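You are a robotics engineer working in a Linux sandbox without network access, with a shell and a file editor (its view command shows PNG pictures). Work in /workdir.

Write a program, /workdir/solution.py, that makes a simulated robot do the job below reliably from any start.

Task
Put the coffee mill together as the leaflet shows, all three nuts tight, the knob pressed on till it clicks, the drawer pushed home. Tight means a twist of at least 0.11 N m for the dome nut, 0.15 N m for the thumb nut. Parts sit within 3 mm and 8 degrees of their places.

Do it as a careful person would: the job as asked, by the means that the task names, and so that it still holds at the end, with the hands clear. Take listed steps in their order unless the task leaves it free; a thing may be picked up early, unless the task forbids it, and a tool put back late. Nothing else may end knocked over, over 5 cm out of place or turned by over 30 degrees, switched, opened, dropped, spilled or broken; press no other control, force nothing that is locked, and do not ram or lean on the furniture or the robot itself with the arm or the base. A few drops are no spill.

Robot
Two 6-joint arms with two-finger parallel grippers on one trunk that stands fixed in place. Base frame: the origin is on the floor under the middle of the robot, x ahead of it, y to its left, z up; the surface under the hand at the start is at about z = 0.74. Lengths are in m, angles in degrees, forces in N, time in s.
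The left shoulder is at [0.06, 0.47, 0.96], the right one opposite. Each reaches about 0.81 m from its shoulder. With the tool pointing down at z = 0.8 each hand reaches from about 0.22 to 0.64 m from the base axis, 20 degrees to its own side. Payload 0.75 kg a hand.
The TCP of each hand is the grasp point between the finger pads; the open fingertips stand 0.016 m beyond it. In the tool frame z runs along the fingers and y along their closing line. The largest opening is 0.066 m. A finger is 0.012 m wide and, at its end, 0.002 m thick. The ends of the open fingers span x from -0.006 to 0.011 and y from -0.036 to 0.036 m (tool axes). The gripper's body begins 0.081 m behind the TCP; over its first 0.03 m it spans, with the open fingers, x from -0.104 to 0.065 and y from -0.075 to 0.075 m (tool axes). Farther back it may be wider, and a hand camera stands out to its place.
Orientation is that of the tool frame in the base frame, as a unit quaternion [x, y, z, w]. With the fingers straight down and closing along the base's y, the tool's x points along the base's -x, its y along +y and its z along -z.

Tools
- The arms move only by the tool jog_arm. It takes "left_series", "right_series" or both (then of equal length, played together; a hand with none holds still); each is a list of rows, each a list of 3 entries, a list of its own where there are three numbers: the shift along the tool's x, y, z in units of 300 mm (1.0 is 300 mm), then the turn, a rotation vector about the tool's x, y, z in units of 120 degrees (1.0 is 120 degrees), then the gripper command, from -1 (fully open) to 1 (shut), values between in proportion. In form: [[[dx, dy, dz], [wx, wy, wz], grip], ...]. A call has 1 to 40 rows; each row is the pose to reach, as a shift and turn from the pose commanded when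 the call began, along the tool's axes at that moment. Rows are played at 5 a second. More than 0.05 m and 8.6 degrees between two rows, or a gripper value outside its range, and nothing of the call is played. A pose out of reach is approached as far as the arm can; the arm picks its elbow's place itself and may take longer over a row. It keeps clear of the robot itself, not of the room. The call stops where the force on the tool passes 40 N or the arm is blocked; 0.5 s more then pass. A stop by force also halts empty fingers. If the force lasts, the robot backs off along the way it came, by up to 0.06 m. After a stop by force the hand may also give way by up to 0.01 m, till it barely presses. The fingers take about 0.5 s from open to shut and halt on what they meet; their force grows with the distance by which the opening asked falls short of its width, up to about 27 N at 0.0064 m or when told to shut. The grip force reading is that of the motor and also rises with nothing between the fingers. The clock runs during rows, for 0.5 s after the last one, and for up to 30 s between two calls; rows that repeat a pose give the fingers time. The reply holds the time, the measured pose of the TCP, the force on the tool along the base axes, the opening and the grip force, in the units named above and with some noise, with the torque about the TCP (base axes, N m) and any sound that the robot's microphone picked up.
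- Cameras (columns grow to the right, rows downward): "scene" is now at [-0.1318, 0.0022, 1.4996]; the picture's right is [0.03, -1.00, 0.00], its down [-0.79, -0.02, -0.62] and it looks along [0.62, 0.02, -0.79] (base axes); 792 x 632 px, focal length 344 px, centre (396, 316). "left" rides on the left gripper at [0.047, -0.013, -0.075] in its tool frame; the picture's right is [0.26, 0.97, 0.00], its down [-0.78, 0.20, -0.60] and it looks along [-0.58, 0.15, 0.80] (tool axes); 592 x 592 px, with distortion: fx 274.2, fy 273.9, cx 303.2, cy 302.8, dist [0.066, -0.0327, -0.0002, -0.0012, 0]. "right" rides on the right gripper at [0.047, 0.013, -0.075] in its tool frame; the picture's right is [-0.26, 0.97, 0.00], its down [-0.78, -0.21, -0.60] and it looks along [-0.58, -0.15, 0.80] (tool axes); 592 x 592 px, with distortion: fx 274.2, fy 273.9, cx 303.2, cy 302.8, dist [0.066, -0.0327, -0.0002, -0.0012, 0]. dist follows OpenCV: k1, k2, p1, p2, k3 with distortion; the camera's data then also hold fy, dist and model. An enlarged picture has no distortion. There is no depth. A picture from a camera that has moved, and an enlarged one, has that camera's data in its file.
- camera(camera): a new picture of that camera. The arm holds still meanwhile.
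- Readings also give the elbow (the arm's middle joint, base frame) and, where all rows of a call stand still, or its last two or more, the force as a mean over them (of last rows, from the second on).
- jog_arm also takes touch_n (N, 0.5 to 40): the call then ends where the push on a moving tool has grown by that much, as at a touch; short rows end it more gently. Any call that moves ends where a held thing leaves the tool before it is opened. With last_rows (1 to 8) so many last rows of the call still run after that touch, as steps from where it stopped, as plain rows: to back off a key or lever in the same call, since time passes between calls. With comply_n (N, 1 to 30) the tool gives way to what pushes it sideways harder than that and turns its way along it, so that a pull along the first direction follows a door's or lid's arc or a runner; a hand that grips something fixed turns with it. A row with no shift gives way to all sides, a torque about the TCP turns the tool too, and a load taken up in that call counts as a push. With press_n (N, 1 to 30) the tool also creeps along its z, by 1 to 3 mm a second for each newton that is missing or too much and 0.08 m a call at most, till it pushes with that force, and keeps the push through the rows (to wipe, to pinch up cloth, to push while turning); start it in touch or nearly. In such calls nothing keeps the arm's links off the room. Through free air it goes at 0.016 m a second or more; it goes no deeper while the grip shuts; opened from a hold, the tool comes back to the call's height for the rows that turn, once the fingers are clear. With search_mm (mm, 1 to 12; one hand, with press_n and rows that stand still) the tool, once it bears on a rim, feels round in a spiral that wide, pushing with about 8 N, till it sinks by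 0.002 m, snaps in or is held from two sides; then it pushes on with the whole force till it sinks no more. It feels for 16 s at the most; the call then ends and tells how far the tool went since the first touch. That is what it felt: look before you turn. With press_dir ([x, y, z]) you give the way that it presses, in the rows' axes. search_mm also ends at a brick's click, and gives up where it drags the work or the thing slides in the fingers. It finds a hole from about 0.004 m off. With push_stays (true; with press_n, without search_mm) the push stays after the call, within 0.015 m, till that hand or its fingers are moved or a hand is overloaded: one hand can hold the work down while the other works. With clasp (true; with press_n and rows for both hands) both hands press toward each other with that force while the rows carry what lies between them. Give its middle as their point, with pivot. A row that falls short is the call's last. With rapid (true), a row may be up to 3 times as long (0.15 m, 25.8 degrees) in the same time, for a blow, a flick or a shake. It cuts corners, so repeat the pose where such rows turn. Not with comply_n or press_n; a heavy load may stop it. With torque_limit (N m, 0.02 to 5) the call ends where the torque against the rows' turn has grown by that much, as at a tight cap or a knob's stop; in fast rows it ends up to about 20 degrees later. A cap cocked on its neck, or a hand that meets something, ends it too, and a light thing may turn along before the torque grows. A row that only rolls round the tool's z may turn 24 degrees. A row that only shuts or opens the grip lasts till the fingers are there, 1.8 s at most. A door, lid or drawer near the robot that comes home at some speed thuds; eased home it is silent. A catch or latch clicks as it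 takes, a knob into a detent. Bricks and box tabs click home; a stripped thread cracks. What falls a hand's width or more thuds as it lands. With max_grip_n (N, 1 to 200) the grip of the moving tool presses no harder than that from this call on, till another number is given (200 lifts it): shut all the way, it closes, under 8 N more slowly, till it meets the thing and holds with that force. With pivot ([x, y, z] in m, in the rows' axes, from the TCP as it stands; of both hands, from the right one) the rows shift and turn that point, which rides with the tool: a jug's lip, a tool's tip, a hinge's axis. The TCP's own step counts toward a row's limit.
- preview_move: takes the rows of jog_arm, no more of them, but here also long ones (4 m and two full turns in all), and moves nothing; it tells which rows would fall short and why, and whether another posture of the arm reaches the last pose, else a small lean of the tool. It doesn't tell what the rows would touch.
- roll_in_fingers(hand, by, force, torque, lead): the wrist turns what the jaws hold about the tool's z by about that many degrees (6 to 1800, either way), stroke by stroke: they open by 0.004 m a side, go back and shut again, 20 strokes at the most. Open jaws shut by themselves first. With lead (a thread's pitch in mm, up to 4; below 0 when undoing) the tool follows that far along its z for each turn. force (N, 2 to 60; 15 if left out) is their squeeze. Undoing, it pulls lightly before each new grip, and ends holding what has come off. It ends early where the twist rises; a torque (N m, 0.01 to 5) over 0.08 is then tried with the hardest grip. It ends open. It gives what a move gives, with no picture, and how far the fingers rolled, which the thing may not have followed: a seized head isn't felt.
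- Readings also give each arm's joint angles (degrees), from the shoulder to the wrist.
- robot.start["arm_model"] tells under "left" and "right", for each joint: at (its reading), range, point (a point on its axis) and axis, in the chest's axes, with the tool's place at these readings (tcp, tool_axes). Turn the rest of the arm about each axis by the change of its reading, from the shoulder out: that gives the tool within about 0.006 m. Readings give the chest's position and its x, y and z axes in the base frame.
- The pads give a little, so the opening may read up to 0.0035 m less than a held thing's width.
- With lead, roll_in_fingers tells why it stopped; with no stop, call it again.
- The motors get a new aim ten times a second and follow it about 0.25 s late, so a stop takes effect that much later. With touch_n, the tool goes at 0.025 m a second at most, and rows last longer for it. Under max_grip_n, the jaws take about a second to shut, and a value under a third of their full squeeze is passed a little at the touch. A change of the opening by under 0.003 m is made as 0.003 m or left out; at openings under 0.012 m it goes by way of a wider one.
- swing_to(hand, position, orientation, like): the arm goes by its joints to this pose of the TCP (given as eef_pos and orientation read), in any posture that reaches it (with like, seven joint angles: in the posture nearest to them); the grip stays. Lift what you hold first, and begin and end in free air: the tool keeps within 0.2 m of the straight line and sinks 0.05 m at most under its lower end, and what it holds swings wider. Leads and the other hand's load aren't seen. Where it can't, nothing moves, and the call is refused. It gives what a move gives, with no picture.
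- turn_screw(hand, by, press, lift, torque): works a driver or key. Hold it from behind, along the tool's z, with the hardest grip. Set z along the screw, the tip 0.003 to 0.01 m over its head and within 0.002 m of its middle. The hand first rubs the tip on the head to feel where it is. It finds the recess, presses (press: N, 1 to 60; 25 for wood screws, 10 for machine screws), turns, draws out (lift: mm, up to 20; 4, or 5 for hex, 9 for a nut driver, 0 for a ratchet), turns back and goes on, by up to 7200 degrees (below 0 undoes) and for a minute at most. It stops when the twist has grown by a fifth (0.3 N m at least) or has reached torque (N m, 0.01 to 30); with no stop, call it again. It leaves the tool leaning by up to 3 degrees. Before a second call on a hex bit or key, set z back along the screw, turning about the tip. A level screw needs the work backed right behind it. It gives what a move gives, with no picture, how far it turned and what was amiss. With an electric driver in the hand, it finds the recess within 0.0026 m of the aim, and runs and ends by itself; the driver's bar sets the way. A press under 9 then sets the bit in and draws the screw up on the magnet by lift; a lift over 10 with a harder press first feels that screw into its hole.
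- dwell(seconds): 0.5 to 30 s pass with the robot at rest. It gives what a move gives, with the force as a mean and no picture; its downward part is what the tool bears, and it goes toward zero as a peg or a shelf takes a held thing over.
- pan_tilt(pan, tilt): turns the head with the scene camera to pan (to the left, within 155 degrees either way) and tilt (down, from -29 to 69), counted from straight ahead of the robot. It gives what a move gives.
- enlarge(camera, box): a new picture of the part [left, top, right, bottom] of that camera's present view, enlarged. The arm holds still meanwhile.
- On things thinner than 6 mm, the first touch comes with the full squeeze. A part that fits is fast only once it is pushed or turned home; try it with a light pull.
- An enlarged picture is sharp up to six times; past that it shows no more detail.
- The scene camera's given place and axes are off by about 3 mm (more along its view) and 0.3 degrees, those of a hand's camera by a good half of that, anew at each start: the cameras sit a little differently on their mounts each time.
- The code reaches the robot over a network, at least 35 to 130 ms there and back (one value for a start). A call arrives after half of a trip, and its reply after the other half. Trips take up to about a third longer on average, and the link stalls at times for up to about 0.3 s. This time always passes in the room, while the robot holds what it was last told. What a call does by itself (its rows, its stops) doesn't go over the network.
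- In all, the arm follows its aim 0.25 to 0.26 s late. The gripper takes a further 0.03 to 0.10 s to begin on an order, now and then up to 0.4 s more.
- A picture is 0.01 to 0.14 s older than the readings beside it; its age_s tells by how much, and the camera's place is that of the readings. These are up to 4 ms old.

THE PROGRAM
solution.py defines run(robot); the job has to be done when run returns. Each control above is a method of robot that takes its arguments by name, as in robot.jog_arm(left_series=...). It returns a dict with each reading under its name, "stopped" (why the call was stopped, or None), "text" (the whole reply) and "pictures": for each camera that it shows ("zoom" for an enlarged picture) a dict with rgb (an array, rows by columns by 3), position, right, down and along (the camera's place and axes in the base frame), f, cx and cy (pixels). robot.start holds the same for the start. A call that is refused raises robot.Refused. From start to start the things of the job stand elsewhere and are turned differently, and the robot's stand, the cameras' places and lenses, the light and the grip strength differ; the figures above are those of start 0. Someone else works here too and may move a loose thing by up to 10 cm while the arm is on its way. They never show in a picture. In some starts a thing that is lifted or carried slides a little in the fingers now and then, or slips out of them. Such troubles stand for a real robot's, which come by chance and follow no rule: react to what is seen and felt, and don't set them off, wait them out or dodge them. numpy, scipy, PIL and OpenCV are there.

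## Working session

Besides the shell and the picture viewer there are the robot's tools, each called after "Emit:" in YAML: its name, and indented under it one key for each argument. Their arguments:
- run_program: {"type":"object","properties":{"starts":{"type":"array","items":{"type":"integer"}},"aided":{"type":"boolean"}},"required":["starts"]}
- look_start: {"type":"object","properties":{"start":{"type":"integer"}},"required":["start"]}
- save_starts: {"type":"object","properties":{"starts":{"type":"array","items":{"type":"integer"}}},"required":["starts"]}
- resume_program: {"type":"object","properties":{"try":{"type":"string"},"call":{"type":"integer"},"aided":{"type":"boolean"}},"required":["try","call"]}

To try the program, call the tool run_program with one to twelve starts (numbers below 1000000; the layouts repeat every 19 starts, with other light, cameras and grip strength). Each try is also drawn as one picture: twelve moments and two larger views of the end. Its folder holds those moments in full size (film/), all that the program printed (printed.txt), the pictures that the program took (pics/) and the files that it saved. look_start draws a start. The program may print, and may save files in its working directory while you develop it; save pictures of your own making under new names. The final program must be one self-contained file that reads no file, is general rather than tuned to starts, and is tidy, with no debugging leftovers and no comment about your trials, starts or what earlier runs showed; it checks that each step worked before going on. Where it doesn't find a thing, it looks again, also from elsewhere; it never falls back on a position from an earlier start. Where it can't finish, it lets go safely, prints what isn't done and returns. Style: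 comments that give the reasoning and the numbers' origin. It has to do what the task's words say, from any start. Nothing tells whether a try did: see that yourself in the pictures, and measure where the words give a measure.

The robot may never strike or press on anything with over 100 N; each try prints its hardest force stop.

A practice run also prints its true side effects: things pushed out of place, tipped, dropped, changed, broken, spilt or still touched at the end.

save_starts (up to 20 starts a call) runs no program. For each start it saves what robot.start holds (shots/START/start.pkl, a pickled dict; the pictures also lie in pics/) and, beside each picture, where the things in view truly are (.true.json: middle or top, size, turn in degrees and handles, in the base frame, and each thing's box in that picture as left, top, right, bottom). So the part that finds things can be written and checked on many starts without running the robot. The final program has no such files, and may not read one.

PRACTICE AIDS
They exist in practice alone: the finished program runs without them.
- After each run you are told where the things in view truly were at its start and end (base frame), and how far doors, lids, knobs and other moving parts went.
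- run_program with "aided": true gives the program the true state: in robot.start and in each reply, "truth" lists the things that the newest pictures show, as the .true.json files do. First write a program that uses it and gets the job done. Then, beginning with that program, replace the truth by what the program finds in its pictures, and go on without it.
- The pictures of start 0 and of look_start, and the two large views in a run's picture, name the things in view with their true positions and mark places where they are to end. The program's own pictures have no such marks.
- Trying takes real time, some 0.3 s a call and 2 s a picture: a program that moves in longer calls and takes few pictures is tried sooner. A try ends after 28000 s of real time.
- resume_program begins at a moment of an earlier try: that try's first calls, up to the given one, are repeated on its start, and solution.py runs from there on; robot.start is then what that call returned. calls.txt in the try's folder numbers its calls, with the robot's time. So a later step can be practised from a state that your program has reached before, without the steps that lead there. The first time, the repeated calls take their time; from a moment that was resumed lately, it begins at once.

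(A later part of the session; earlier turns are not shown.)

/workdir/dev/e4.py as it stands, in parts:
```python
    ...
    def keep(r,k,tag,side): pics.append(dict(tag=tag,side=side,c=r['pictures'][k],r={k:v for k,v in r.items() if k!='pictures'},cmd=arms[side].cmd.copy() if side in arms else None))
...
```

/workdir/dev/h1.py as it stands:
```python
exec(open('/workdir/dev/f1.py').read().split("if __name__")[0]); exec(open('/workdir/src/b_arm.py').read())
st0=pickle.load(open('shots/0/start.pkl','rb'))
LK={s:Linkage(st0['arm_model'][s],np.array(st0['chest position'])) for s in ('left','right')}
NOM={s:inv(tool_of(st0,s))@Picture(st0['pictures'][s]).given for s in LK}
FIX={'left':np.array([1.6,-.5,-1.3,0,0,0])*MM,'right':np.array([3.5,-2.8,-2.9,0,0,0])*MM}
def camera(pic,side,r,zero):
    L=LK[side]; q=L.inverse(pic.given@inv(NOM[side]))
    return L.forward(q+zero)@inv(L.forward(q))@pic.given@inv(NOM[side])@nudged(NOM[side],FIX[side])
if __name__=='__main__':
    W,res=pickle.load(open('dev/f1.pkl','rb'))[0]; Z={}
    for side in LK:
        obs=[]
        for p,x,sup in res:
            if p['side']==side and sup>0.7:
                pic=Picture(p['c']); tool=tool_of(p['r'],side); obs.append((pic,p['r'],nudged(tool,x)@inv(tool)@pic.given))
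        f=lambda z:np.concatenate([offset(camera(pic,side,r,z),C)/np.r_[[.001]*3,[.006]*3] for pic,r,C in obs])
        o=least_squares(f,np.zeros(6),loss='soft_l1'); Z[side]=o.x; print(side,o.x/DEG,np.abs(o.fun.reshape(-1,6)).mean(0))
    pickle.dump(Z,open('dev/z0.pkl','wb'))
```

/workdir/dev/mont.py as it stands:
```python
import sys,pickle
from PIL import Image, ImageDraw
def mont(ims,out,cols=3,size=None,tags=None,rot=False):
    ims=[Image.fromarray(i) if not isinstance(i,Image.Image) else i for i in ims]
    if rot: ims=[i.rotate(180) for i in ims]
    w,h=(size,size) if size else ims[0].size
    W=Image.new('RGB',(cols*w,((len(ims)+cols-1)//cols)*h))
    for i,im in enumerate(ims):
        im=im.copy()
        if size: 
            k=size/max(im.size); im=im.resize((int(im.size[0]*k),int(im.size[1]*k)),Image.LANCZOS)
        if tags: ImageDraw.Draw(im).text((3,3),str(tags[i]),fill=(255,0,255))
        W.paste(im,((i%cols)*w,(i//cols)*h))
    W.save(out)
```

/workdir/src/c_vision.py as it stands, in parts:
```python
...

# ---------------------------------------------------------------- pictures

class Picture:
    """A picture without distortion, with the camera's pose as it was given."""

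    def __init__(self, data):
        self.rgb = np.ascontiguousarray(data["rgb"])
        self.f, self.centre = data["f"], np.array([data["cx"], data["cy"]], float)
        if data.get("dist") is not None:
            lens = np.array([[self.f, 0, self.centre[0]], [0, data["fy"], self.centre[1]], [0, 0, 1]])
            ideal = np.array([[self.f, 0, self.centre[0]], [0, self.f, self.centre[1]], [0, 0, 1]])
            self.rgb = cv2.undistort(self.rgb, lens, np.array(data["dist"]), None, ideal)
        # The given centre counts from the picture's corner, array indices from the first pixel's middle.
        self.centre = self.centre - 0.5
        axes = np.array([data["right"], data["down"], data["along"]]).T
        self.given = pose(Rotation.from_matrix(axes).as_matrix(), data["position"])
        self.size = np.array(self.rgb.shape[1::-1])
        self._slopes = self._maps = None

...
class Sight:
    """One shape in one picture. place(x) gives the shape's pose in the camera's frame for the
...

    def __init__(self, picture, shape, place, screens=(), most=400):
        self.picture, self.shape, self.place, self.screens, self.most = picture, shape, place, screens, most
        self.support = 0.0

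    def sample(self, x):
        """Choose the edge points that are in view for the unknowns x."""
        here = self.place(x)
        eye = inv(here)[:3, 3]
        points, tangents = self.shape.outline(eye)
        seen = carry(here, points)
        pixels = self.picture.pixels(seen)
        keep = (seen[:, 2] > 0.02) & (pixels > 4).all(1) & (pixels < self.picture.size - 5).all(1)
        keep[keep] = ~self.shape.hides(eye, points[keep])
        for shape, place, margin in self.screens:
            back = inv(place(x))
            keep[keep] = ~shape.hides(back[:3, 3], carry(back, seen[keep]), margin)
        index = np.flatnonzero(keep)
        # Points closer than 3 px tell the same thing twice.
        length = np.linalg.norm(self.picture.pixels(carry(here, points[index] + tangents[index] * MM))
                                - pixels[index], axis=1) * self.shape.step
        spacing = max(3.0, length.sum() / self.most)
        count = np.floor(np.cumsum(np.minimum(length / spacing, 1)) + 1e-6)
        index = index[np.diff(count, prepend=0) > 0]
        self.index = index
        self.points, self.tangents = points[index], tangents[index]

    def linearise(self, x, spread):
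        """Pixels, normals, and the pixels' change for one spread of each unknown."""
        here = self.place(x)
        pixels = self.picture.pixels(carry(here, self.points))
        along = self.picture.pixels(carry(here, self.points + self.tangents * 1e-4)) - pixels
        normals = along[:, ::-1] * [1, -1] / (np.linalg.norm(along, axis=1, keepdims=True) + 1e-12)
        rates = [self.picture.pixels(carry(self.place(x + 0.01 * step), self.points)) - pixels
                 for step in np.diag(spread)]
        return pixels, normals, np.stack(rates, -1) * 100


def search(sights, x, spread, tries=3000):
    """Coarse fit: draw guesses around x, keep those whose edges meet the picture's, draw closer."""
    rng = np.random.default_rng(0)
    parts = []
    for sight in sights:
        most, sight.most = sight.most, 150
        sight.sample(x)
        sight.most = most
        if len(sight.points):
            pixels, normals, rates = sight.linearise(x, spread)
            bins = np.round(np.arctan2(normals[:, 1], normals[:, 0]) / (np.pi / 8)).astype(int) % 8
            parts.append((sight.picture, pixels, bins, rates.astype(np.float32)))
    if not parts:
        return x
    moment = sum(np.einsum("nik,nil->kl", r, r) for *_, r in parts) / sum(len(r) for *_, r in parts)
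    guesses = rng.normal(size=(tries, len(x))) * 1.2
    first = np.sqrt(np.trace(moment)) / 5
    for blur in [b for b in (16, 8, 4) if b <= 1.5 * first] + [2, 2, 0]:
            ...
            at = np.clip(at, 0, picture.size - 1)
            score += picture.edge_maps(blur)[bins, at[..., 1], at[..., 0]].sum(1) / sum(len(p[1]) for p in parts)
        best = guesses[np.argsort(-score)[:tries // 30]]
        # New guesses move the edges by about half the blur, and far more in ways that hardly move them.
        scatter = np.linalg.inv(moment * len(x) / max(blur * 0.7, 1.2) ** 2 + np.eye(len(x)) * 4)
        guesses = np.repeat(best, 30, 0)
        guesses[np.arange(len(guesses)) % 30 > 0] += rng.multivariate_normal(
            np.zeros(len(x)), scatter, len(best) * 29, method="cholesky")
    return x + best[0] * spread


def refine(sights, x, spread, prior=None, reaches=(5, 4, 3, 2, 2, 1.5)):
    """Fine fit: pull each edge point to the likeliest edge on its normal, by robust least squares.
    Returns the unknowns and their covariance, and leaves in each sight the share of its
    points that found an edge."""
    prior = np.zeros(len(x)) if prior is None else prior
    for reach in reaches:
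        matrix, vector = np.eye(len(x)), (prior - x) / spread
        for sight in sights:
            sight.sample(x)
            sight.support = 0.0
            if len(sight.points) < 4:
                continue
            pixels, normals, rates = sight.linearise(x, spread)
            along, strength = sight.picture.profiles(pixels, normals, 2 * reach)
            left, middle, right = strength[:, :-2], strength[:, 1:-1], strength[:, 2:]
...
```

View /workdir/dev/m0.png

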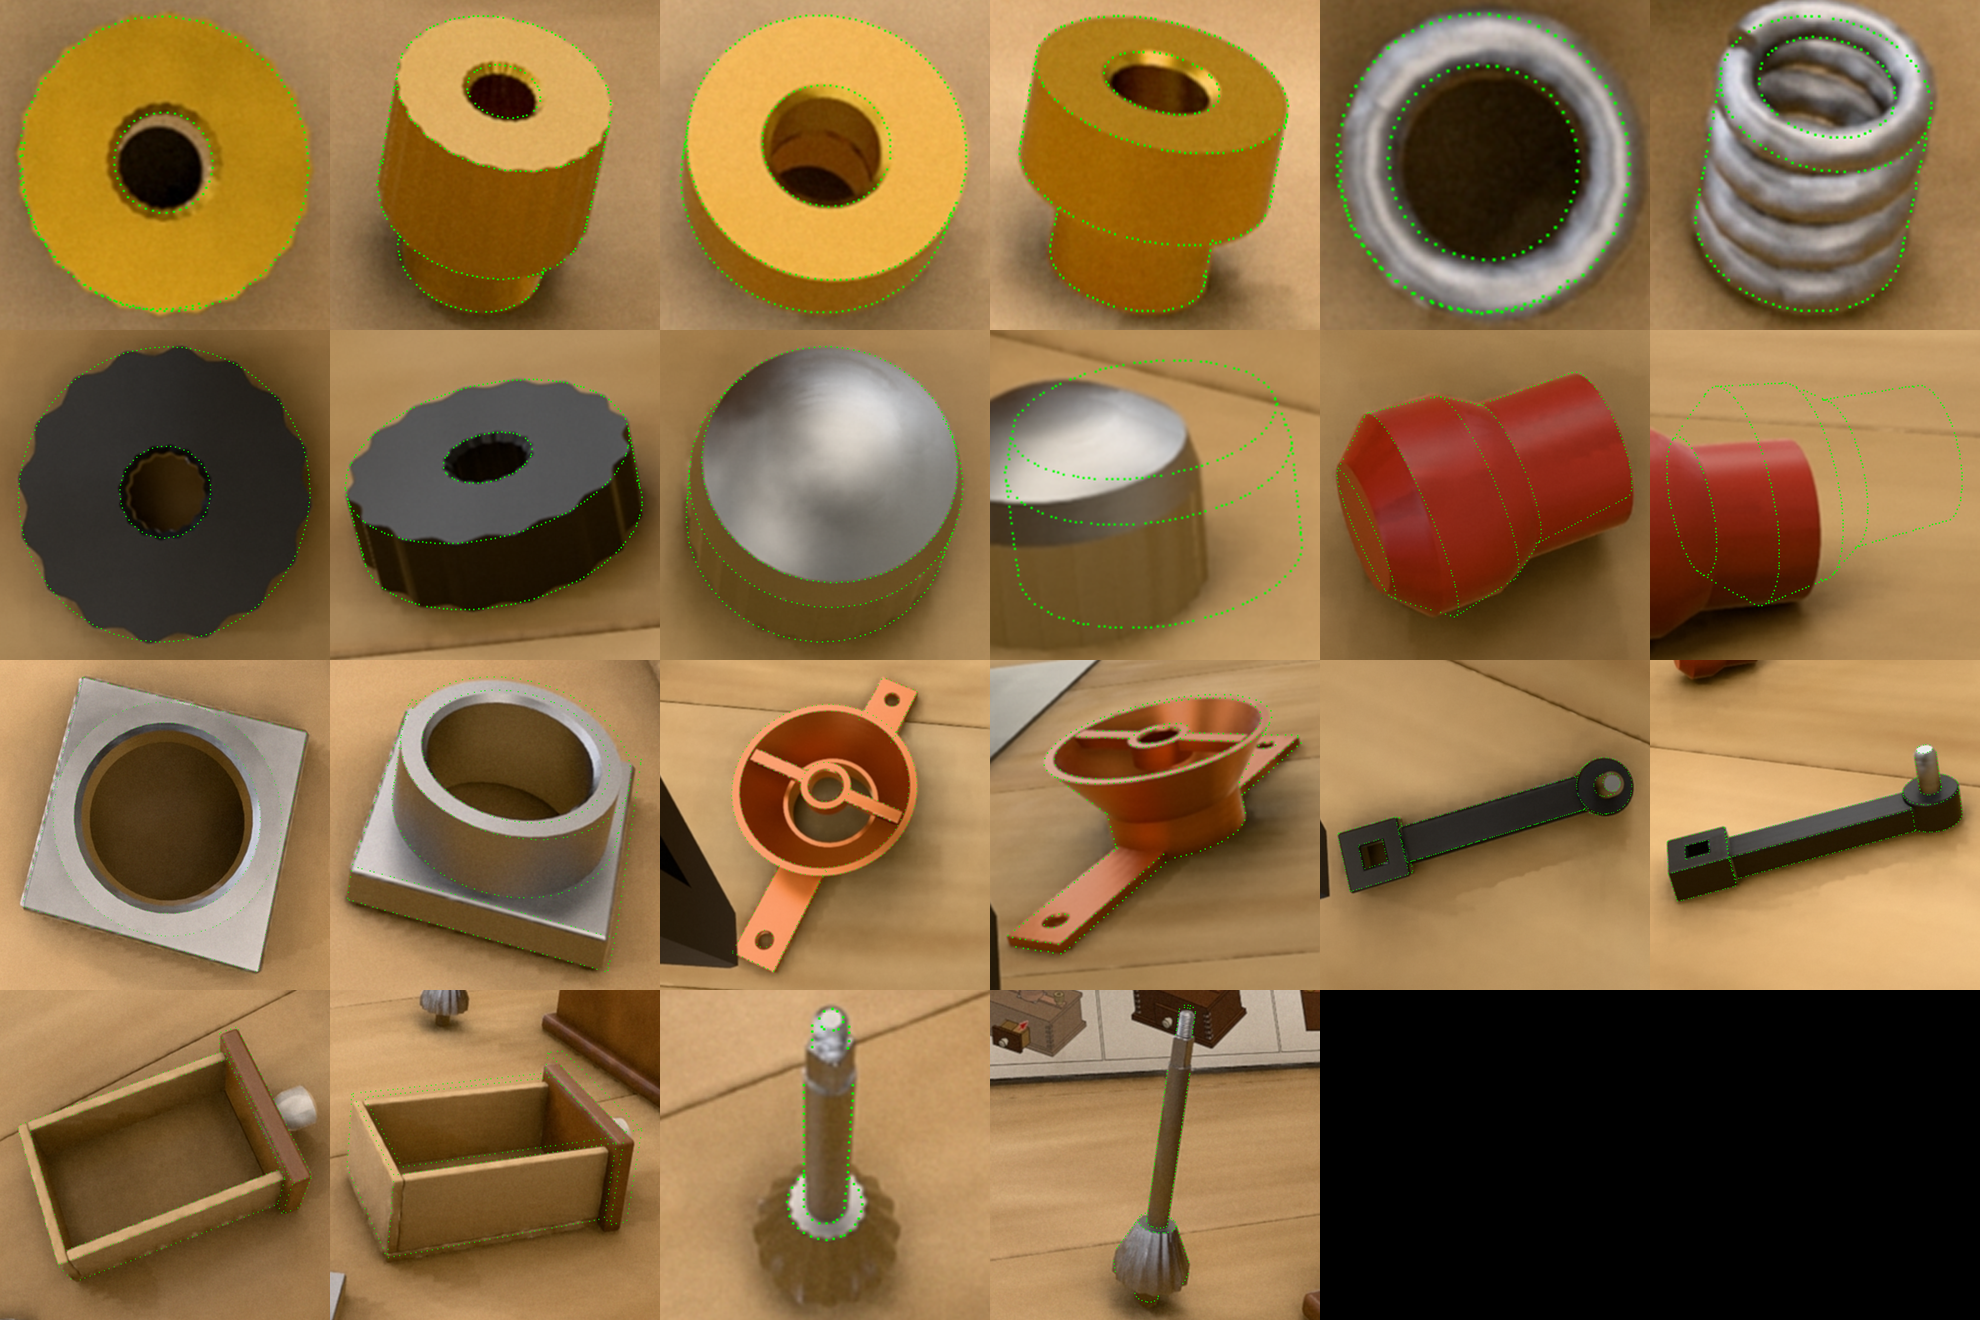

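```bash
cd /workdir; mkdir -p dev/old; cp src/*.py dev/old/; rm src/b_arm.py src/c_vision.py
sed -i "s#/workdir/src/#/workdir/dev/old/#g" dev/viz.py dev/h1.py
cat > src/a_geom.py <<'EOF'
from collections import namedtuple
from itertools import combinations, product

import cv2
import numpy as np
from scipy.optimize import least_squares
from scipy.spatial import ConvexHull
from scipy.spatial.transform import Rotation

MM = 0.001
DEG = np.pi / 180
UP = np.array([0.0, 0.0, 1.0])
TABLE = 0.74  # the height of the work surface, as the task gives it


class Trouble(Exception):
    """A step went wrong in a way that another look and another try may mend."""


# ---------------------------------------------------------------- geometry

def rot(vector):
    """Rotation matrix of a rotation vector."""
    return cv2.Rodrigues(np.asarray(vector, float))[0]


def rotvec(matrix):
    return Rotation.from_matrix(matrix[:3, :3]).as_rotvec()


def about(axis, angles):
    """Rotation matrices about the axis with that number, for any array of angles."""
    i, j = (axis + 1) % 3, (axis + 2) % 3
    out = np.zeros(np.shape(angles) + (3, 3))
    out[..., axis, axis] = 1
    out[..., i, i] = out[..., j, j] = np.cos(angles)
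    out[..., j, i] = np.sin(angles)
    out[..., i, j] = -out[..., j, i]
    return out


def pose(rotation=None, position=(0, 0, 0)):
    out = np.eye(4)
    if rotation is not None:
        out[:3, :3] = rotation[:3, :3]
    out[:3, 3] = position
    return out


def shift(x=0.0, y=0.0, z=0.0):
    return pose(None, (x, y, z))


def spin(x=0.0, y=0.0, z=0.0):
    return pose(rot((x, y, z)))


def standing(x, y, z, yaw=0.0):
    return pose(rot((0, 0, yaw)), (x, y, z))


def inv(p):
    return pose(p[:3, :3].T, -p[:3, :3].T @ p[:3, 3])


def carry(p, points):
    return np.asarray(points) @ p[:3, :3].T + p[:3, 3]


def nudged(p, six, pivot=None):
    """The pose shifted, and turned about the pivot or its own origin, along the outer axes."""
    turn = rot(six[3:6])
    pivot = p[:3, 3] if pivot is None else pivot
    return pose(turn @ p[:3, :3], turn @ (p[:3, 3] - pivot) + pivot + six[:3])


def offset(a, b):
    """The six numbers that nudge pose a into pose b."""
    return np.r_[b[:3, 3] - a[:3, 3], rotvec(b[:3, :3] @ a[:3, :3].T)]


def between(a, b, count):
    """Evenly spaced poses after a, up to b."""
    step = offset(a, b) / count
    return [nudged(a, step * (k + 1)) for k in range(count)]


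def norm(v):
    return float(np.linalg.norm(v))


def unit(v):
    return np.asarray(v, float) / max(norm(v), 1e-12)


def wrap(angle, period=2 * np.pi):
    return (angle + period / 2) % period - period / 2


def yaw_of(p):
    return float(np.arctan2(p[1, 0] - p[0, 1], p[0, 0] + p[1, 1]))


def lean_of(p):
    """Angle between a pose's z axis and the outer one."""
    return np.arccos(np.clip(p[..., 2, 2], -1, 1))
EOF
cat > src/b_shape.py <<'EOF'


# ---------------------------------------------------------------- shapes

class Shape:
    """Model of a thing: the edges that a camera sees, and convex solids that tell what it hides
    and what it would bump into. The builders take millimetres; everything is kept in metres."""

    def __init__(self, step=0.5):
        self.step = step
        self.points, self.tangents = np.zeros((0, 3)), np.zeros((0, 3))
        self.frusta, self.solids = [], []
        self.corners, self.skin = np.zeros((0, 3)), np.zeros((0, 3))

    def _add(self, points, tangents):
        self.points = np.vstack([self.points, points * MM])
        self.tangents = np.vstack([self.tangents, tangents])
        return self

    def line(self, a, b):
        a, b = np.array(a, float), np.array(b, float)
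        n = max(2, int(norm(b - a) / self.step))
        t = (np.arange(n)[:, None] + 0.5) / n
        return self._add(a + t * (b - a), np.tile(unit(b - a), (n, 1)))

    def loop(self, *corners):
        for a, b in zip(corners, corners[1:] + corners[:1]):
            self.line(a, b)
        return self

    def rectangle(self, x0, x1, y0, y1, z):
        return self.loop((x0, y0, z), (x1, y0, z), (x1, y1, z), (x0, y1, z))

    def circle(self, radius, z, at=(0, 0)):
        a = np.linspace(0, 2 * np.pi, max(16, int(2 * np.pi * radius / self.step)), endpoint=False)
        ring = np.c_[at[0] + radius * np.cos(a), at[1] + radius * np.sin(a), np.full_like(a, z)]
        return self._add(ring, np.c_[-np.sin(a), np.cos(a), 0 * a])

    def solid(self, corners):
        corners = np.array(corners, float) * MM
        hull = ConvexHull(corners)
        self.solids.append(np.unique(hull.equations.round(6), axis=0))
        self.corners = np.vstack([self.corners, corners])
        self.low, self.high = self.corners.min(0), self.corners.max(0)
        self.middle = (self.low + self.high) / 2
        self.radius = np.linalg.norm(self.corners - self.middle, axis=1).max()
        # Points 6 mm apart on all edges are dense enough not to miss the 8 mm shaft.
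        edges = {pair for face in hull.simplices for pair in combinations(sorted(face), 2)}
        skin = np.vstack([self.skin, *(np.linspace(corners[a], corners[b], int(norm(corners[a] - corners[b]) / 0.006) + 2)
                                       for a, b in edges)])
        self.skin = skin[np.unique((skin / 0.003).round(), axis=0, return_index=True)[1]]
        return self

    def block(self, x0, x1, y0, y1, z0, z1):
        return self.solid(list(product((x0, x1), (y0, y1), (z0, z1))))

    def box(self, x0, x1, y0, y1, z0, z1):
        self.rectangle(x0, x1, y0, y1, z0).rectangle(x0, x1, y0, y1, z1)
        for x, y in product((x0, x1), (y0, y1)):
            self.line((x, y, z0), (x, y, z1))
        return self.block(x0, x1, y0, y1, z0, z1)

    def drum(self, r0, z0, r1, z1, at=(0, 0), rims=(True, True), wall=None):
        """A cylinder or a cut cone about a line along z; hollow if it has a wall."""
        for radius, z, drawn in ((r0, z0, rims[0]), (r1, z1, rims[1])):
            if drawn:
                self.circle(radius, z, at)
        self.frusta.append(np.array([r0, z0, r1, z1, *at]) * MM)
        angles = np.linspace(0, 2 * np.pi, 17)
        for sector in zip(angles, angles[1:]) if wall else [angles[1:]]:
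            self.solid([(at[0] + (r - inset) * np.cos(a), at[1] + (r - inset) * np.sin(a), z)
                        for r, z in ((r0, z0), (r1, z1)) for a in sector for inset in {0, wall or 0}])
        return self

    def outline(self, eye):
        """Points and tangents of the edges, with the flanks of round parts as seen from eye."""
        points, tangents = [self.points], [self.tangents]
        for r0, z0, r1, z1, x, y in self.frusta:
            dx, dy = eye[0] - x, eye[1] - y
            cosine = (r0 + (r1 - r0) * (eye[2] - z0) / (z1 - z0)) / max(np.hypot(dx, dy), 1e-9)
            if abs(cosine) < 1:
                n = max(2, int((z1 - z0) / (self.step * MM)))
                t = (np.arange(n)[:, None] + 0.5) / n
                for a in np.arctan2(dy, dx) + np.array([-1, 1]) * np.arccos(cosine):
                    low = np.array([x + r0 * np.cos(a), y + r0 * np.sin(a), z0])
                    high = np.array([x + r1 * np.cos(a), y + r1 * np.sin(a), z1])
                    points.append(low + t * (high - low))
                    tangents.append(np.tile(unit(high - low), (n, 1)))
        return np.vstack(points), np.vstack(tangents)

    def hides(self, eye, points, margin=-0.15 * MM):
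        """Which points lie behind one of the solids, grown by margin, as seen from eye."""
        rays = points - eye
        nearest = np.clip(rays @ (self.middle - eye) / (rays ** 2).sum(1), 0, 1)[:, None] * rays + eye
        unsure = np.flatnonzero(np.linalg.norm(nearest - self.middle, axis=1) < self.radius + abs(margin))
        hidden = np.zeros(len(points), bool)
        for planes in self.solids if len(unsure) else []:
            rate = rays[unsure] @ planes[:, :3].T
            t = (margin - planes[:, :3] @ eye - planes[:, 3]) / np.where(np.abs(rate) < 1e-12, 1e-12, rate)
            enter, leave = np.where(rate < 0, t, 0).max(1), np.where(rate > -1e-12, t, 1).min(1)
            hidden[unsure] |= enter < np.minimum(leave, 1)
        return hidden

    def distance(self, points, enough):
        """How far the nearest of the points is from the solids, up to enough; below 0 inside."""
        points = points[((points > self.low - enough) & (points < self.high + enough)).all(1)]
        if not len(points):
            return enough
        return min(enough, *((points @ planes[:, :3].T + planes[:, 3]).max(1).min() for planes in self.solids))


def gap_between(pieces, others, enough):
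    """The least distance between two lists of (shape, pose), up to enough."""
    least = enough
    for (a, at), (b, bt) in product(pieces, others):
        if norm(carry(at, a.middle) - carry(bt, b.middle)) < a.radius + b.radius + least:
            least = b.distance(carry(inv(bt) @ at, a.skin), least)
            least = a.distance(carry(inv(at) @ bt, b.skin), least) if least > 0 else least
            if least <= 0:
                break
    return least
EOF
python - <<'EOF'
s=open('/workdir/dev/old/c_vision.py').read()
s=s[s.index('\n\n# ---------------------------------------------------------------- pictures'):]
s=s.replace('''"""A picture without distortion, with the camera's pose as it was given."""''','''"""A picture without distortion. given is the camera's pose as told, pose as it is believed to be."""''')
s=s.replace('''        self.given = pose(Rotation.from_matrix(axes).as_matrix(), data["position"])''','''        self.pose = self.given = pose(Rotation.from_matrix(axes).as_matrix(), data["position"])''')
s=s.replace('''    def linearise(self, x, spread):
        """Pixels, normals, and the pixels' change for one spread of each unknown."""''','''    def linearise(self, x, steps):
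        """Pixels, normals, and the pixels' change for each of the steps of the unknowns."""''')
s=s.replace("for step in np.diag(spread)]","for step in steps]")
s=s.replace('''def search(sights, x, spread, tries=3000):
    """Coarse fit: draw guesses around x, keep those whose edges meet the picture's, draw closer."""''','''def search(sights, x, steps, tries=3000):
    """Coarse fit: draw guesses some steps around x, keep those whose edges meet the picture's, draw closer."""''')
a=s.index('def search'); b=s.index('def refine')
t=s[a:b].replace('sight.linearise(x, spread)','sight.linearise(x, steps)').replace('len(x)','len(steps)').replace('x + best[0] * spread','x + best[0] @ steps')
u=s[b:s.index('\n\ndef fit')].replace('sight.linearise(x, spread)','sight.linearise(x, np.diag(spread))').replace('prior=None, ','').replace('    prior = np.zeros(len(x)) if prior is None else prior\n','').replace('(prior - x) / spread','-x / spread')
open('/workdir/src/c_vision.py','w').write(s[:a]+t+u)
EOF
cat > src/d_parts.py <<'EOF'


# ---------------------------------------------------------------- the parts and the hand
# All sizes were measured by fitting these models to close pictures. Each part's origin is the
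# middle of its underside as it sits in the mill.

def case_shape():
    """x runs along the studs; the drawer's opening faces -y."""
    s = Shape(1.5).rectangle(-86, 86, -66, 66, 80).rectangle(-86, 86, -66, 66, 72.5)
    s.rectangle(-23.6, 23.6, -23.6, 23.6, 80).rectangle(-16, 16, -16, 16, 72).circle(10.3, 72.3)
    s.rectangle(-87.6, 87.6, -67.4, 67.4, 6.5).block(-87.6, 87.6, -67.4, 67.4, 0, 6.5)
    s.loop((-29, -62, 8), (-29, -62, 45), (29, -62, 45), (29, -62, 8)).block(-82, 82, -62, 62, 6.5, 72)
    for side in (-1, 1):
        s.block(23.6 * side, 86 * side, -66, 66, 72.5, 80).block(-25, 25, 23.6 * side, 66 * side, 72.5, 80)
        s.drum(3, 80, 3, 92, (70 * side, 0), (True, False)).circle(2.1, 93, (70 * side, 0))
        s.line((82 * side, -62, 8), (82 * side, -62, 72)).line((82 * side, 62, 8), (82 * side, 62, 72))
    return s


def cone_shape():
    s = Shape(0.7).drum(4, 0, 4, 8, rims=(True, False)).drum(12, 8, 14, 14, rims=(False, False))
    s.drum(14, 14, 6.8, 29.5, rims=(False, True)).drum(3.9, 29.5, 3.9, 88, rims=(True, False))
    return s.box(-3, 3, -3, 3, 88, 101).drum(2.75, 101, 2.75, 111, rims=(False, False)).circle(1.8, 112)


def hopper_shape():
    """x runs along the ears, y along the bridge that carries the middle ring."""
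    s = Shape(1.0).drum(25, 0, 25, 14, rims=(True, False)).drum(25, 14, 41, 38, rims=(False, True), wall=3.5)
    s.circle(37.5, 38).drum(11, 29, 11, 38, rims=(False, True)).circle(7.7, 38)
    for a, b in product((-1, 1), repeat=2):
        s.line((3.2 * a, 11 * b, 38), (3.2 * a, 36 * b, 38))
        s.line((24 * a, 10.5 * b, 3), (81 * a, 10.5 * b, 3)).line((24 * a, 10.5 * b, 0), (81 * a, 10.5 * b, 0))
        s.line((81 * a, 0, 3), (81 * a, 10.5 * b, 3))
    s.circle(4, 3, (70, 0)).circle(4, 3, (-70, 0))
    return s.block(-81, 81, -10.5, 10.5, 0, 3).block(-3.2, 3.2, -36, 36, 33, 38)


def crank_shape():
    """x runs from the hub to the pin."""
    s = Shape(0.7).box(-8.8, 8.8, -8.8, 8.8, 0, 10).rectangle(-3.5, 3.5, -3.5, 3.5, 10)
    s.box(8.8, 65, -5.3, 5.3, 0, 8).drum(8.7, 0, 8.7, 10, (72, 0))
    return s.drum(3.3, 10, 3.3, 23.5, (72, 0), (True, False)).circle(2.4, 25, (72, 0))


def drawer_shape():
    """The origin is under the back of the front panel; the box runs along +y."""
    s = Shape(1.0).box(-28.3, 28.3, 0, 86.5, 0, 33).rectangle(-24.3, 24.3, 0, 82.5, 33)
    return s.box(-33, 33, -7.4, 0, 0, 40).block(-7, 7, -25, -7.4, 13, 27)


def knob_shape():
    s = Shape().drum(9.3, 0, 10, 14).drum(10, 14, 13.2, 18.7, rims=(False, False))
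    return s.drum(13.2, 18.7, 14.2, 28, rims=(False, False)).drum(14.2, 28, 9.2, 34, rims=(False, True))


def finger_shape():
    """The finger on the tool's +y side, with y counted from its pad."""
    s = Shape(1.0).line((7.3, 0, 15.6), (-0.9, -0.1, 15.3)).line((-0.9, -0.1, 15.3), (-24.8, 6.5, -50.5))
    s.line((8.2, 3.2, 15.5), (16.4, 19.7, -24))
    s.solid([*product((-2, 8.5), (0, 3), (16,)), *product((-16, 17), (1, 20), (-24,)),
             *product((-27, 25), (6, 27), (-58,))])
    return s.block(-27, 25, 2, 30, -81, -58)


FINGER = finger_shape()
# The gripper's body as the task gives it, the hand camera before it and the wrist behind it.
HAND = Shape().block(-104, 65, -75, 75, -111, -81).block(32, 64, -28, 28, -81, -64).block(-104, 50, -50, 50, -230, -111)
FOREARM = Shape().block(-35, 35, -35, 35, -30, 310)  # from the elbow along z
PAD = np.array([2, 0, 11]) * MM  # the middle of the fingers' last centimetre

ALL_ROUND = range(0, 360, 15)
TILTS = (-30, -15, 0, 10, 20, 30, 40, 48)  # beyond 48 degrees the gripper's body meets the table
STEEP_TILTS = range(-90, 91, 10)
Grip = namedtuple("Grip", "tool width cost")


def grips(site, width, turns=ALL_ROUND, tilts=TILTS, cost=0.0, pad=PAD):
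    """Tool poses in a part's frame that put the pads on both sides of site (mm). The closing line is
    level: along y, turned about z. The fingers point down, tilted about that line."""
    return [Grip(shift(*np.array(site) * MM) @ spin(z=turn * DEG) @ spin(y=np.pi - tilt * DEG) @ shift(*-pad),
                 width * MM, cost) for turn in turns for tilt in tilts]


class Kind:
    """period is the turn about z after which the part is the same again, 0 if it is round."""

    def __init__(self, name, shape, period=0, holds=()):
        self.name, self.shape, self.period, self.grips = name, shape, period * DEG, holds
        self.tools = np.array([grip.tool for grip in holds])

    def twins(self, p):
        """The poses that come to the same thing."""
        return [p @ spin(z=a) for a in np.arange(0, 2 * np.pi - 1e-6, self.period or 15 * DEG)]

    def nearest(self, goal, p):
        """The twin of goal that is least turned from p."""
        yaw = yaw_of(inv(goal) @ p)
        return goal @ spin(z=yaw - wrap(yaw, self.period) if self.period else yaw)


# The case is held between the wall of its recess and the long edge of its top.
CASE = Kind("case", case_shape(), 360,
            [grip for y in (-44.8, 44.8) for grip in grips((0, y, 79), 42.4, (0, 180), TILTS[:-1])])
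CONE = Kind("cone burr", cone_shape(), 90,
            grips((0, 0, 80), 7.8) + grips((0, 0, 55), 7.8, tilts=STEEP_TILTS, cost=1))
RING = Kind("ring burr", Shape(0.7).box(-23, 23, -23, 23, 0, 8).drum(20.7, 8, 20.7, 22).circle(17, 22), 90,
            grips((0, 0, 17), 41.4))
HOPPER = Kind("hopper", hopper_shape(), 180, grips((0, 0, 34), 22, (60, 75, 90, 105, 120, 240, 255, 270, 285, 300)))
# A nut is turned about the tool's z, so it has to be held on that axis.
ON_AXIS = PAD * [0, 1, 1]
THUMB_NUT = Kind("thumb nut", Shape().drum(7.2, 0, 7.2, 8, rims=(True, False)).drum(10.45, 8, 10.45, 22).circle(4.1, 22),
                 holds=grips((0, 0, 16), 20.9, pad=ON_AXIS))
BUSH = Kind("bush", Shape().drum(6.9, 0, 6.9, 9, rims=(True, False)).drum(11, 9, 11, 18).circle(5.05, 18),
            holds=grips((0, 0, 15), 22))
SPRING = Kind("spring", Shape().drum(7.3, 1, 7.3, 14.5).circle(4.6, 15), holds=grips((0, 0, 10), 14.6))
COLLAR = Kind("collar", Shape().drum(15.7, 0, 15.7, 9).circle(5, 9),
              holds=grips((0, 0, 7), 31.4) + grips((0, 0, 8.5), 31.4, cost=0.5))
CRANK = Kind("crank", crank_shape(), 360,
             grips((0, 0, 7.5), 17.6, (0, 180)) + grips((0, 0, 9), 17.6, (0, 180), cost=0.5))
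DOME_NUT = Kind("dome nut", Shape().drum(12, 0, 12, 9.5).drum(12, 9.5, 11, 13, rims=(False, True)).block(-4, 4, -4, 4, 13, 15),
                holds=grips((0, 0, 7.5), 24, pad=ON_AXIS) + grips((0, 0, 9), 24, cost=0.5, pad=ON_AXIS))
KNOB = Kind("knob", knob_shape(), holds=grips((0, 0, 25), 28.4, tilts=STEEP_TILTS))
DRAWER = Kind("drawer", drawer_shape(), 360, grips((0, 24, 25), 56.6, (90, 270)))
# What only stands in the way: the block that the parts came on, with its pegs, and the leaflet.
BLOCK = Kind("parts block", Shape(1.5).box(-70, 70, -24, 24, 0, 14).block(-60, 60, -5, 5, 14, 24), 180)
LEAFLET = Kind("leaflet", Shape(4).box(-2, 2, -210, 210, 0, 270), 180)
EOF
cat > src/e_arm.py <<'EOF'


# ---------------------------------------------------------------- arms

class Linkage:
    """Kinematics of one arm: waist, shoulder, elbow and a ball wrist (roll, pitch, roll)."""

    JOINTS = [0, 1, 3, 4, 5, 6]  # the third of the seven readings is a dummy

    def __init__(self, model, chest):
        at = np.array(model["at"]) * DEG
        points = np.array(model["point"]) + chest
        self.shoulder = points[1]
        self.upper = norm(points[3] - points[1])
        self.fore = norm(points[5] - points[3])
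        self.hand = norm(np.array(model["tcp"]) + chest - points[5])
        # The upper arm is cranked forward by this angle.
        self.crank = np.arctan2(norm((points[3] - points[1])[:2]), (points[3] - points[1])[2]) - at[1]
        # The left arm counts its turning joints the other way round.
        way = np.sign(model["axis"][0][2])
        self.signs = np.array([way, 1, 1, way, 1, way])
        self.limits = np.array(model["range"])[self.JOINTS].T * DEG

    def frames(self, q):
        """Poses of the forearm, from the elbow along z, and of the tool."""
        q = q * self.signs
        waist = rot((0, 0, q[0]))
        elbow = self.shoulder + waist @ rot((0, q[1] + self.crank, 0))[:, 2] * self.upper
        fore = waist @ rot((0, q[1] + q[2], 0))
        tool = fore @ rot((0, 0, q[3])) @ rot((0, q[4], 0)) @ rot((0, 0, q[5]))
        return pose(fore, elbow), pose(tool, elbow + fore[:, 2] * self.fore + tool[:, 2] * self.hand)

    def forward(self, q):
        return self.frames(q)[1]

    def inverse(self, tools):
        """Joint angles for any array of tool poses, elbow up and forearm least rolled; NaN out of reach."""
        x, y, z = np.moveaxis(tools[..., :3, 3] - tools[..., :3, 2] * self.hand - self.shoulder, -1, 0)
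        span = np.sqrt(x * x + y * y + z * z)
        span = np.where((span > 0.1) & (span < self.upper + self.fore), span, np.nan)
        lift = np.arccos((self.upper ** 2 + span ** 2 - self.fore ** 2) / (2 * self.upper * span))
        elbow = np.arccos((span ** 2 - self.upper ** 2 - self.fore ** 2) / (2 * self.upper * self.fore)) + self.crank
        waist, shoulder = np.arctan2(y, x), np.arctan2(np.hypot(x, y), z) - lift - self.crank
        rest = about(1, -shoulder - elbow) @ about(2, -waist) @ tools[..., :3, :3]
        roll = wrap(np.arctan2(rest[..., 1, 2], rest[..., 0, 2]), np.pi)
        rest = about(2, -roll) @ rest
        pitch, turn = np.arctan2(rest[..., 0, 2], rest[..., 2, 2]), np.arctan2(rest[..., 1, 0], rest[..., 1, 1])
        return np.stack([waist, shoulder, elbow, roll, pitch, turn], -1) * self.signs

    def margin(self, q):
        """How far the posture is from the joints' ends, a stretched elbow and a straight wrist. Near a
        straight wrist the robot may choose the posture with the forearm turned over."""
        ends = np.minimum(q - self.limits[0], self.limits[1] - q).min(-1) - 3 * DEG
        return np.min([ends, q[..., 2] - self.crank - 6 * DEG, q[..., 4] - 12 * DEG, 85 * DEG - abs(q[..., 3])], 0)


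class Arm:
    """One arm. pose and posture are the true ones, as far as the calibration knows them."""

    ROW_SHIFT, ROW_TURN = 0.045, 8 * DEG  # just under the robot's limits for one row
    OPEN = 0.066
    SHOULDER = np.array([0, -1, 0, 0, 0, 0])  # the change of posture that raises the whole arm
    # How far the command has to lead each joint before it follows, backward and forward
    # (measured by stepping each joint). The shoulder also sags under the arm's weight.
    STICKING = np.array([[-0.15, -1.3, -0.4, -0.25, -0.25, -0.25], [0.15, 0.5, 0.4, 0.25, 0.25, 0.25]]) * DEG
    parent = None

    def __init__(self, robot, side):
        start = robot.start
        self.robot, self.side = robot, side
        self.links = Linkage(start["arm_model"][side], np.array(start["chest position"]))
        self.zero = np.zeros(6)  # true joint angles less the read ones
        self.note(start)
        self.command, self.opening = self.read.copy(), self.OPEN
        self.lens = Picture(start["pictures"][side])
        self.given_mount = inv(self.read) @ self.lens.given
        self.mount = self.fit_mount(self.lens)

    def fit_mount(self, picture):
        """The camera's true place on the hand, from the fingers' edges. It is given about 2 mm off."""
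        spread = np.array([2 * MM] * 3 + [0.17 * DEG] * 3)
        sights = [Sight(picture, FINGER, lambda x, at=at: inv(nudged(self.given_mount, x)) @ at, solid=False)
                  for _, at in self.pieces(np.eye(4), self.gap)[:2]]
        return nudged(self.given_mount, refine(sights, search(sights, np.zeros(6), np.diag(spread)), spread)[0])

    def note(self, reply):
        side = self.side
        self.joints = np.array(reply[side + "_joint angles"])[Linkage.JOINTS] * DEG
        self.gap, self.force = reply[side + "_finger_gap"], np.array(reply[side + "_wrist_force"])
        self.torque = np.array(reply[side + "_torque"])
        self.stopped, self.text = reply["stopped"], reply["text"]
        self.settle(pose(Rotation.from_quat(reply[side + "_orientation"]).as_matrix(), reply[side + "_eef_pos"]))

    def settle(self, read):
        self.read = read
        self.pose = self.local = self.corrected(read, self.joints, self.zero)
        # The pose is given more finely than the joint angles.
        exact, rough = self.links.inverse(self.pose), self.joints + self.zero
        self.posture = exact if np.abs(exact - rough).max() < DEG else rough

    def corrected(self, read, joints, zero):
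        return self.links.forward(joints + zero) @ inv(self.links.forward(joints)) @ read

    @staticmethod
    def pieces(tool, gap):
        """The fingers and the hand, as (shape, pose)."""
        return [(FINGER, tool @ np.diag([1, side, 1, 1]) @ shift(y=gap / 2)) for side in (1, -1)] + [(HAND, tool)]

    def strain(self, tools):
        """How awkward each tool pose is; infinite out of reach. The arm errs most along the line from
        its shoulder, the more the farther it is stretched, so the jaws had best close across that line."""
        q = self.links.inverse(tools) - self.zero
        bend = q[..., 2] - self.links.crank
        strain = (np.maximum(50 * DEG - bend, 0) / (25 * DEG)) ** 2 + (q[..., 3] / (50 * DEG)) ** 2 \
            + (np.maximum(35 * DEG - q[..., 4], 0) / (20 * DEG)) ** 2 + (q[..., 5] / (110 * DEG)) ** 2
        return np.where(self.links.margin(q) > 8 * DEG, strain, np.inf)

    def reach(self, tool):
        q = self.links.inverse(tool)
        if not self.links.margin(q - self.zero) > 0:
            raise Trouble(f"the {self.side} hand cannot reach there")
        return q

    # -------- moves

    def play(self, commands, **options):
        """Send commanded poses, adding rows where a step is too long. Tells whether all were played."""
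        poses = []
        for goal in commands:
            last = poses[-1] if poses else self.command
            step = offset(last, goal)
            poses += between(last, goal, int(max(norm(step[:3]) / self.ROW_SHIFT, norm(step[3:]) / self.ROW_TURN)) + 1)
        grip = float(np.clip(1 - 2 * self.opening / self.OPEN, -1, 1))
        for first in range(0, len(poses), 40):
            batch = poses[first:first + 40]
            moves = [inv(self.command) @ p for p in batch]
            rows = [[(m[:3, 3] / 0.3).tolist(), (rotvec(m) / (120 * DEG)).tolist(), grip] for m in moves]
            self.note(self.robot.jog_arm(**{self.side + "_series": rows}, **options))
            self.command = batch[-1]
            if self.stopped or "out of reach" in self.text:
                self.command = self.read.copy()
                return False
        return True

    def follow(self, postures, speed=0.2):
        """Pass through the postures, setting off and arriving gently: the soft joints would swing."""
        postures = np.array([self.posture, *postures])
        poses = [self.links.forward(q) for q in postures]
        steps = [offset(a, b) for a, b in zip(poses, poses[1:])]
        # A turn of one radian takes as long as 0.28 m of way.
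        length = np.r_[0, np.cumsum([max(norm(s[:3]), 0.28 * norm(s[3:]), 1e-6) for s in steps])]
        rows = int(length[-1] / speed * 5) + 4
        pace = np.minimum(np.minimum(np.arange(rows) + 0.5, rows - np.arange(rows) - 0.5), 3.5)
        marks = np.r_[0, np.cumsum(pace)] / pace.sum() * length[-1]
        path = np.array([np.interp(marks, length, joint) for joint in postures.T]).T
        change = np.diff(path, axis=0)
        share = np.minimum(np.abs(change) / np.abs(change).max(1, keepdims=True).clip(1e-9) * 5, 1)
        lead = np.where(change > 0, self.STICKING[1], self.STICKING[0]) * share
        if not self.play([self.links.forward(q) for q in path[1:] + lead - self.zero]):
            raise Trouble(f"the {self.side} arm was stopped on its way ({self.stopped})")

    def line(self, goal, speed=0.1):
        """Go straight to a tool pose, or as far toward it as the arm reaches."""
        postures = self.links.inverse(np.array(between(self.pose, goal, 12)))
        self.follow(postures[np.cumprod(self.links.margin(postures - self.zero) > 0) > 0], speed)

    def rise(self, height):
        self.line(shift(z=height) @ self.pose)

    def set_opening(self, opening):
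        self.opening = min(opening, self.OPEN)
        self.play([self.command])

    def push(self, way):
        """How far the command is ahead of the tool along way: friction, and what the tool presses on."""
        return (self.command[:3, 3] - self.read[:3, 3]) @ way

    def miss(self, goal, point):
        """What is missing for a point of the tool to be where it is at the goal."""
        return carry(goal, point) - carry(self.pose, point)

    def nudge(self, move, turn=(0, 0, 0), point=(0, 0, 0), **options):
        """Shift the command, and turn it about a point of the tool."""
        pivot = self.command[:3, 3] + self.pose[:3, :3] @ point
        return self.play([nudged(self.command, np.r_[move, turn], pivot)], **options)

    def creep(self, goal, point=PAD, way=-UP, near=0.7 * MM, firm=7 * MM):
        """Bring a point of the tool to its place at the goal in ever shorter steps along way, and tell
        how far short it stopped.

        A joint that changes its direction first sticks, so the arm is only exact while it keeps going
        one way. The sideways miss is mended as it goes, at first in full and then by 0.45 of it a
        step, because each step adds 0.5 mm of scatter. It stops once the command is firm ahead."""
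        for count in range(40):
            miss = self.miss(goal, point)
            left = miss @ way
            if left < near or self.push(way) > firm:
                break
            across, turn = miss - left * way, offset(self.pose, goal)[3:]
            gain = 0.9 if count == 0 or norm(across) > 3 * MM else 0.45
            lag = self.command[:3, 3] - self.read[:3, 3] - self.push(way) * way
            if norm(lag) > 6 * MM and lag @ across > 0:
                gain = 0.0  # something guides the part, and pushing against that only jams it
            turn = turn * (0.8 if norm(turn) > 0.8 * DEG else 0.3)
            if not self.nudge(way * np.clip(0.45 * left, 1.8 * MM, 18 * MM) + gain * across, turn, point):
                break
        return self.miss(goal, point) @ way
EOF
python - <<'EOF'
s=open('/workdir/src/c_vision.py').read()
s=s.replace('''    def __init__(self, picture, shape, place, screens=(), most=400):
        self.picture, self.shape, self.place, self.screens, self.most = picture, shape, place, screens, most
        self.support = 0.0
''','''    def __init__(self, picture, shape, place, screens=(), solid=True):
        self.picture, self.shape, self.place = picture, shape, place
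        self.screens = [(shape, place, -0.15 * MM)] * solid + list(screens)
        self.support = 0.0
''').replace('''    def sample(self, x):
        """Choose the edge''','''    def sample(self, x, most=400):
        """Choose the edge''').replace('''        eye = inv(here)[:3, 3]
        points, tangents = self.shape.outline(eye)''','''        points, tangents = self.shape.outline(inv(here)[:3, 3])''').replace('''        keep[keep] = ~self.shape.hides(eye, points[keep])
''','').replace('self.most)','most)').replace('''        most, sight.most = sight.most, 150
        sight.sample(x)
        sight.most = most
''','''        sight.sample(x, 150)
''')
open('/workdir/src/c_vision.py','w').write(s)
EOF
cat src/c_vision.py | sed -n 60,200p
```

```text
        total = 0
        for side in (-2, 0, 2):
            at = (pixels + side * tangents)[:, None] + along[None, :, None] * normals[:, None]
            at = at.astype(np.float32)
            gx, gy = (cv2.remap(g, at[..., 0], at[..., 1], cv2.INTER_LINEAR) for g in self.slopes())
            total = total + gx * normals[:, None, :1] + gy * normals[:, None, 1:]
        return along, np.sqrt((total ** 2).sum(2)) / 3


# ---------------------------------------------------------------- fitting

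class Sight:
    """One shape in one picture. place(x) gives the shape's pose in the camera's frame for the
    unknowns x; screens lists (shape, place, margin) of the things that may hide it."""

    def __init__(self, picture, shape, place, screens=(), solid=True):
        self.picture, self.shape, self.place = picture, shape, place
        self.screens = [(shape, place, -0.15 * MM)] * solid + list(screens)
        self.support = 0.0

    def sample(self, x, most=400):
        """Choose the edge points that are in view for the unknowns x."""
        here = self.place(x)
        points, tangents = self.shape.outline(inv(here)[:3, 3])
        seen = carry(here, points)
        pixels = self.picture.pixels(seen)
        keep = (seen[:, 2] > 0.02) & (pixels > 4).all(1) & (pixels < self.picture.size - 5).all(1)
        for shape, place, margin in self.screens:
            back = inv(place(x))
            keep[keep] = ~shape.hides(back[:3, 3], carry(back, seen[keep]), margin)
        index = np.flatnonzero(keep)
        # Points closer than 3 px tell the same thing twice.
        length = np.linalg.norm(self.picture.pixels(carry(here, points[index] + tangents[index] * MM))
                                - pixels[index], axis=1) * self.shape.step
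        spacing = max(3.0, length.sum() / most)
        count = np.floor(np.cumsum(np.minimum(length / spacing, 1)) + 1e-6)
        index = index[np.diff(count, prepend=0) > 0]
        self.index = index
        self.points, self.tangents = points[index], tangents[index]

    def linearise(self, x, steps):
        """Pixels, normals, and the pixels' change for each of the steps of the unknowns."""
        here = self.place(x)
        pixels = self.picture.pixels(carry(here, self.points))
        along = self.picture.pixels(carry(here, self.points + self.tangents * 1e-4)) - pixels
        normals = along[:, ::-1] * [1, -1] / (np.linalg.norm(along, axis=1, keepdims=True) + 1e-12)
        rates = [self.picture.pixels(carry(self.place(x + 0.01 * step), self.points)) - pixels
                 for step in steps]
        return pixels, normals, np.stack(rates, -1) * 100


def search(sights, x, steps, tries=3000):
    """Coarse fit: draw guesses some steps around x, keep those whose edges meet the picture's, draw closer."""
    rng = np.random.default_rng(0)
    parts = []
    for sight in sights:
        sight.sample(x, 150)
        if len(sight.points):
            pixels, normals, rates = sight.linearise(x, steps)
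            bins = np.round(np.arctan2(normals[:, 1], normals[:, 0]) / (np.pi / 8)).astype(int) % 8
            parts.append((sight.picture, pixels, bins, rates.astype(np.float32)))
    if not parts:
        return x
    moment = sum(np.einsum("nik,nil->kl", r, r) for *_, r in parts) / sum(len(r) for *_, r in parts)
    guesses = rng.normal(size=(tries, len(steps))) * 1.2
    first = np.sqrt(np.trace(moment)) / 5
    for blur in [b for b in (16, 8, 4) if b <= 1.5 * first] + [2, 2, 0]:
        score = -0.004 * (guesses ** 2).sum(1)
        for picture, pixels, bins, rates in parts:
            at = np.rint(pixels + np.einsum("nik,gk->gni", rates, guesses.astype(np.float32))).astype(int)
            at = np.clip(at, 0, picture.size - 1)
            score += picture.edge_maps(blur)[bins, at[..., 1], at[..., 0]].sum(1) / sum(len(p[1]) for p in parts)
        best = guesses[np.argsort(-score)[:tries // 30]]
        # New guesses move the edges by about half the blur, and far more in ways that hardly move them.
        scatter = np.linalg.inv(moment * len(steps) / max(blur * 0.7, 1.2) ** 2 + np.eye(len(steps)) * 4)
        guesses = np.repeat(best, 30, 0)
        guesses[np.arange(len(guesses)) % 30 > 0] += rng.multivariate_normal(
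            np.zeros(len(steps)), scatter, len(best) * 29, method="cholesky")
    return x + best[0] @ steps


def refine(sights, x, spread, reaches=(5, 4, 3, 2, 2, 1.5)):
    """Fine fit: pull each edge point to the likeliest edge on its normal, by robust least squares.
    Returns the unknowns and their covariance, and leaves in each sight the share of its
    points that found an edge."""
    for reach in reaches:
        matrix, vector = np.eye(len(x)), -x / spread
        for sight in sights:
            sight.sample(x)
            sight.support = 0.0
            if len(sight.points) < 4:
                continue
            pixels, normals, rates = sight.linearise(x, np.diag(spread))
            along, strength = sight.picture.profiles(pixels, normals, 2 * reach)
            left, middle, right = strength[:, :-2], strength[:, 1:-1], strength[:, 2:]
            merit = np.where((middle >= left) & (middle > right), np.maximum(middle - 1.2, 0), 0)
            merit = merit / (merit + 3) * np.exp(-0.5 * (along[1:-1] / reach) ** 2)
            pick = (np.arange(len(merit)), merit.argmax(1))
            bend = np.minimum(left[pick] - 2 * middle[pick] + right[pick], -1e-6)
            error = along[1:-1][pick[1]] + np.clip(0.25 * (left[pick] - right[pick]) / bend, -0.3, 0.3)
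            weight = merit[pick] / (1 + (2 * error / reach) ** 2)
            sight.support = float(np.mean((merit[pick] > 0.15) & (np.abs(error) < 2)))
            sight.found = pixels + error[:, None] * normals, weight
            # Neighbours err alike, so a point counts as a measure good to only about 3 px.
            rows = np.einsum("ni,nik->nk", normals, rates) / 3
            matrix += rows.T @ (rows * weight[:, None])
            vector += rows.T @ (weight * error / 3)
        x = x + np.linalg.solve(matrix, vector) * spread
    return x, np.linalg.inv(matrix) * np.outer(spread, spread)
```

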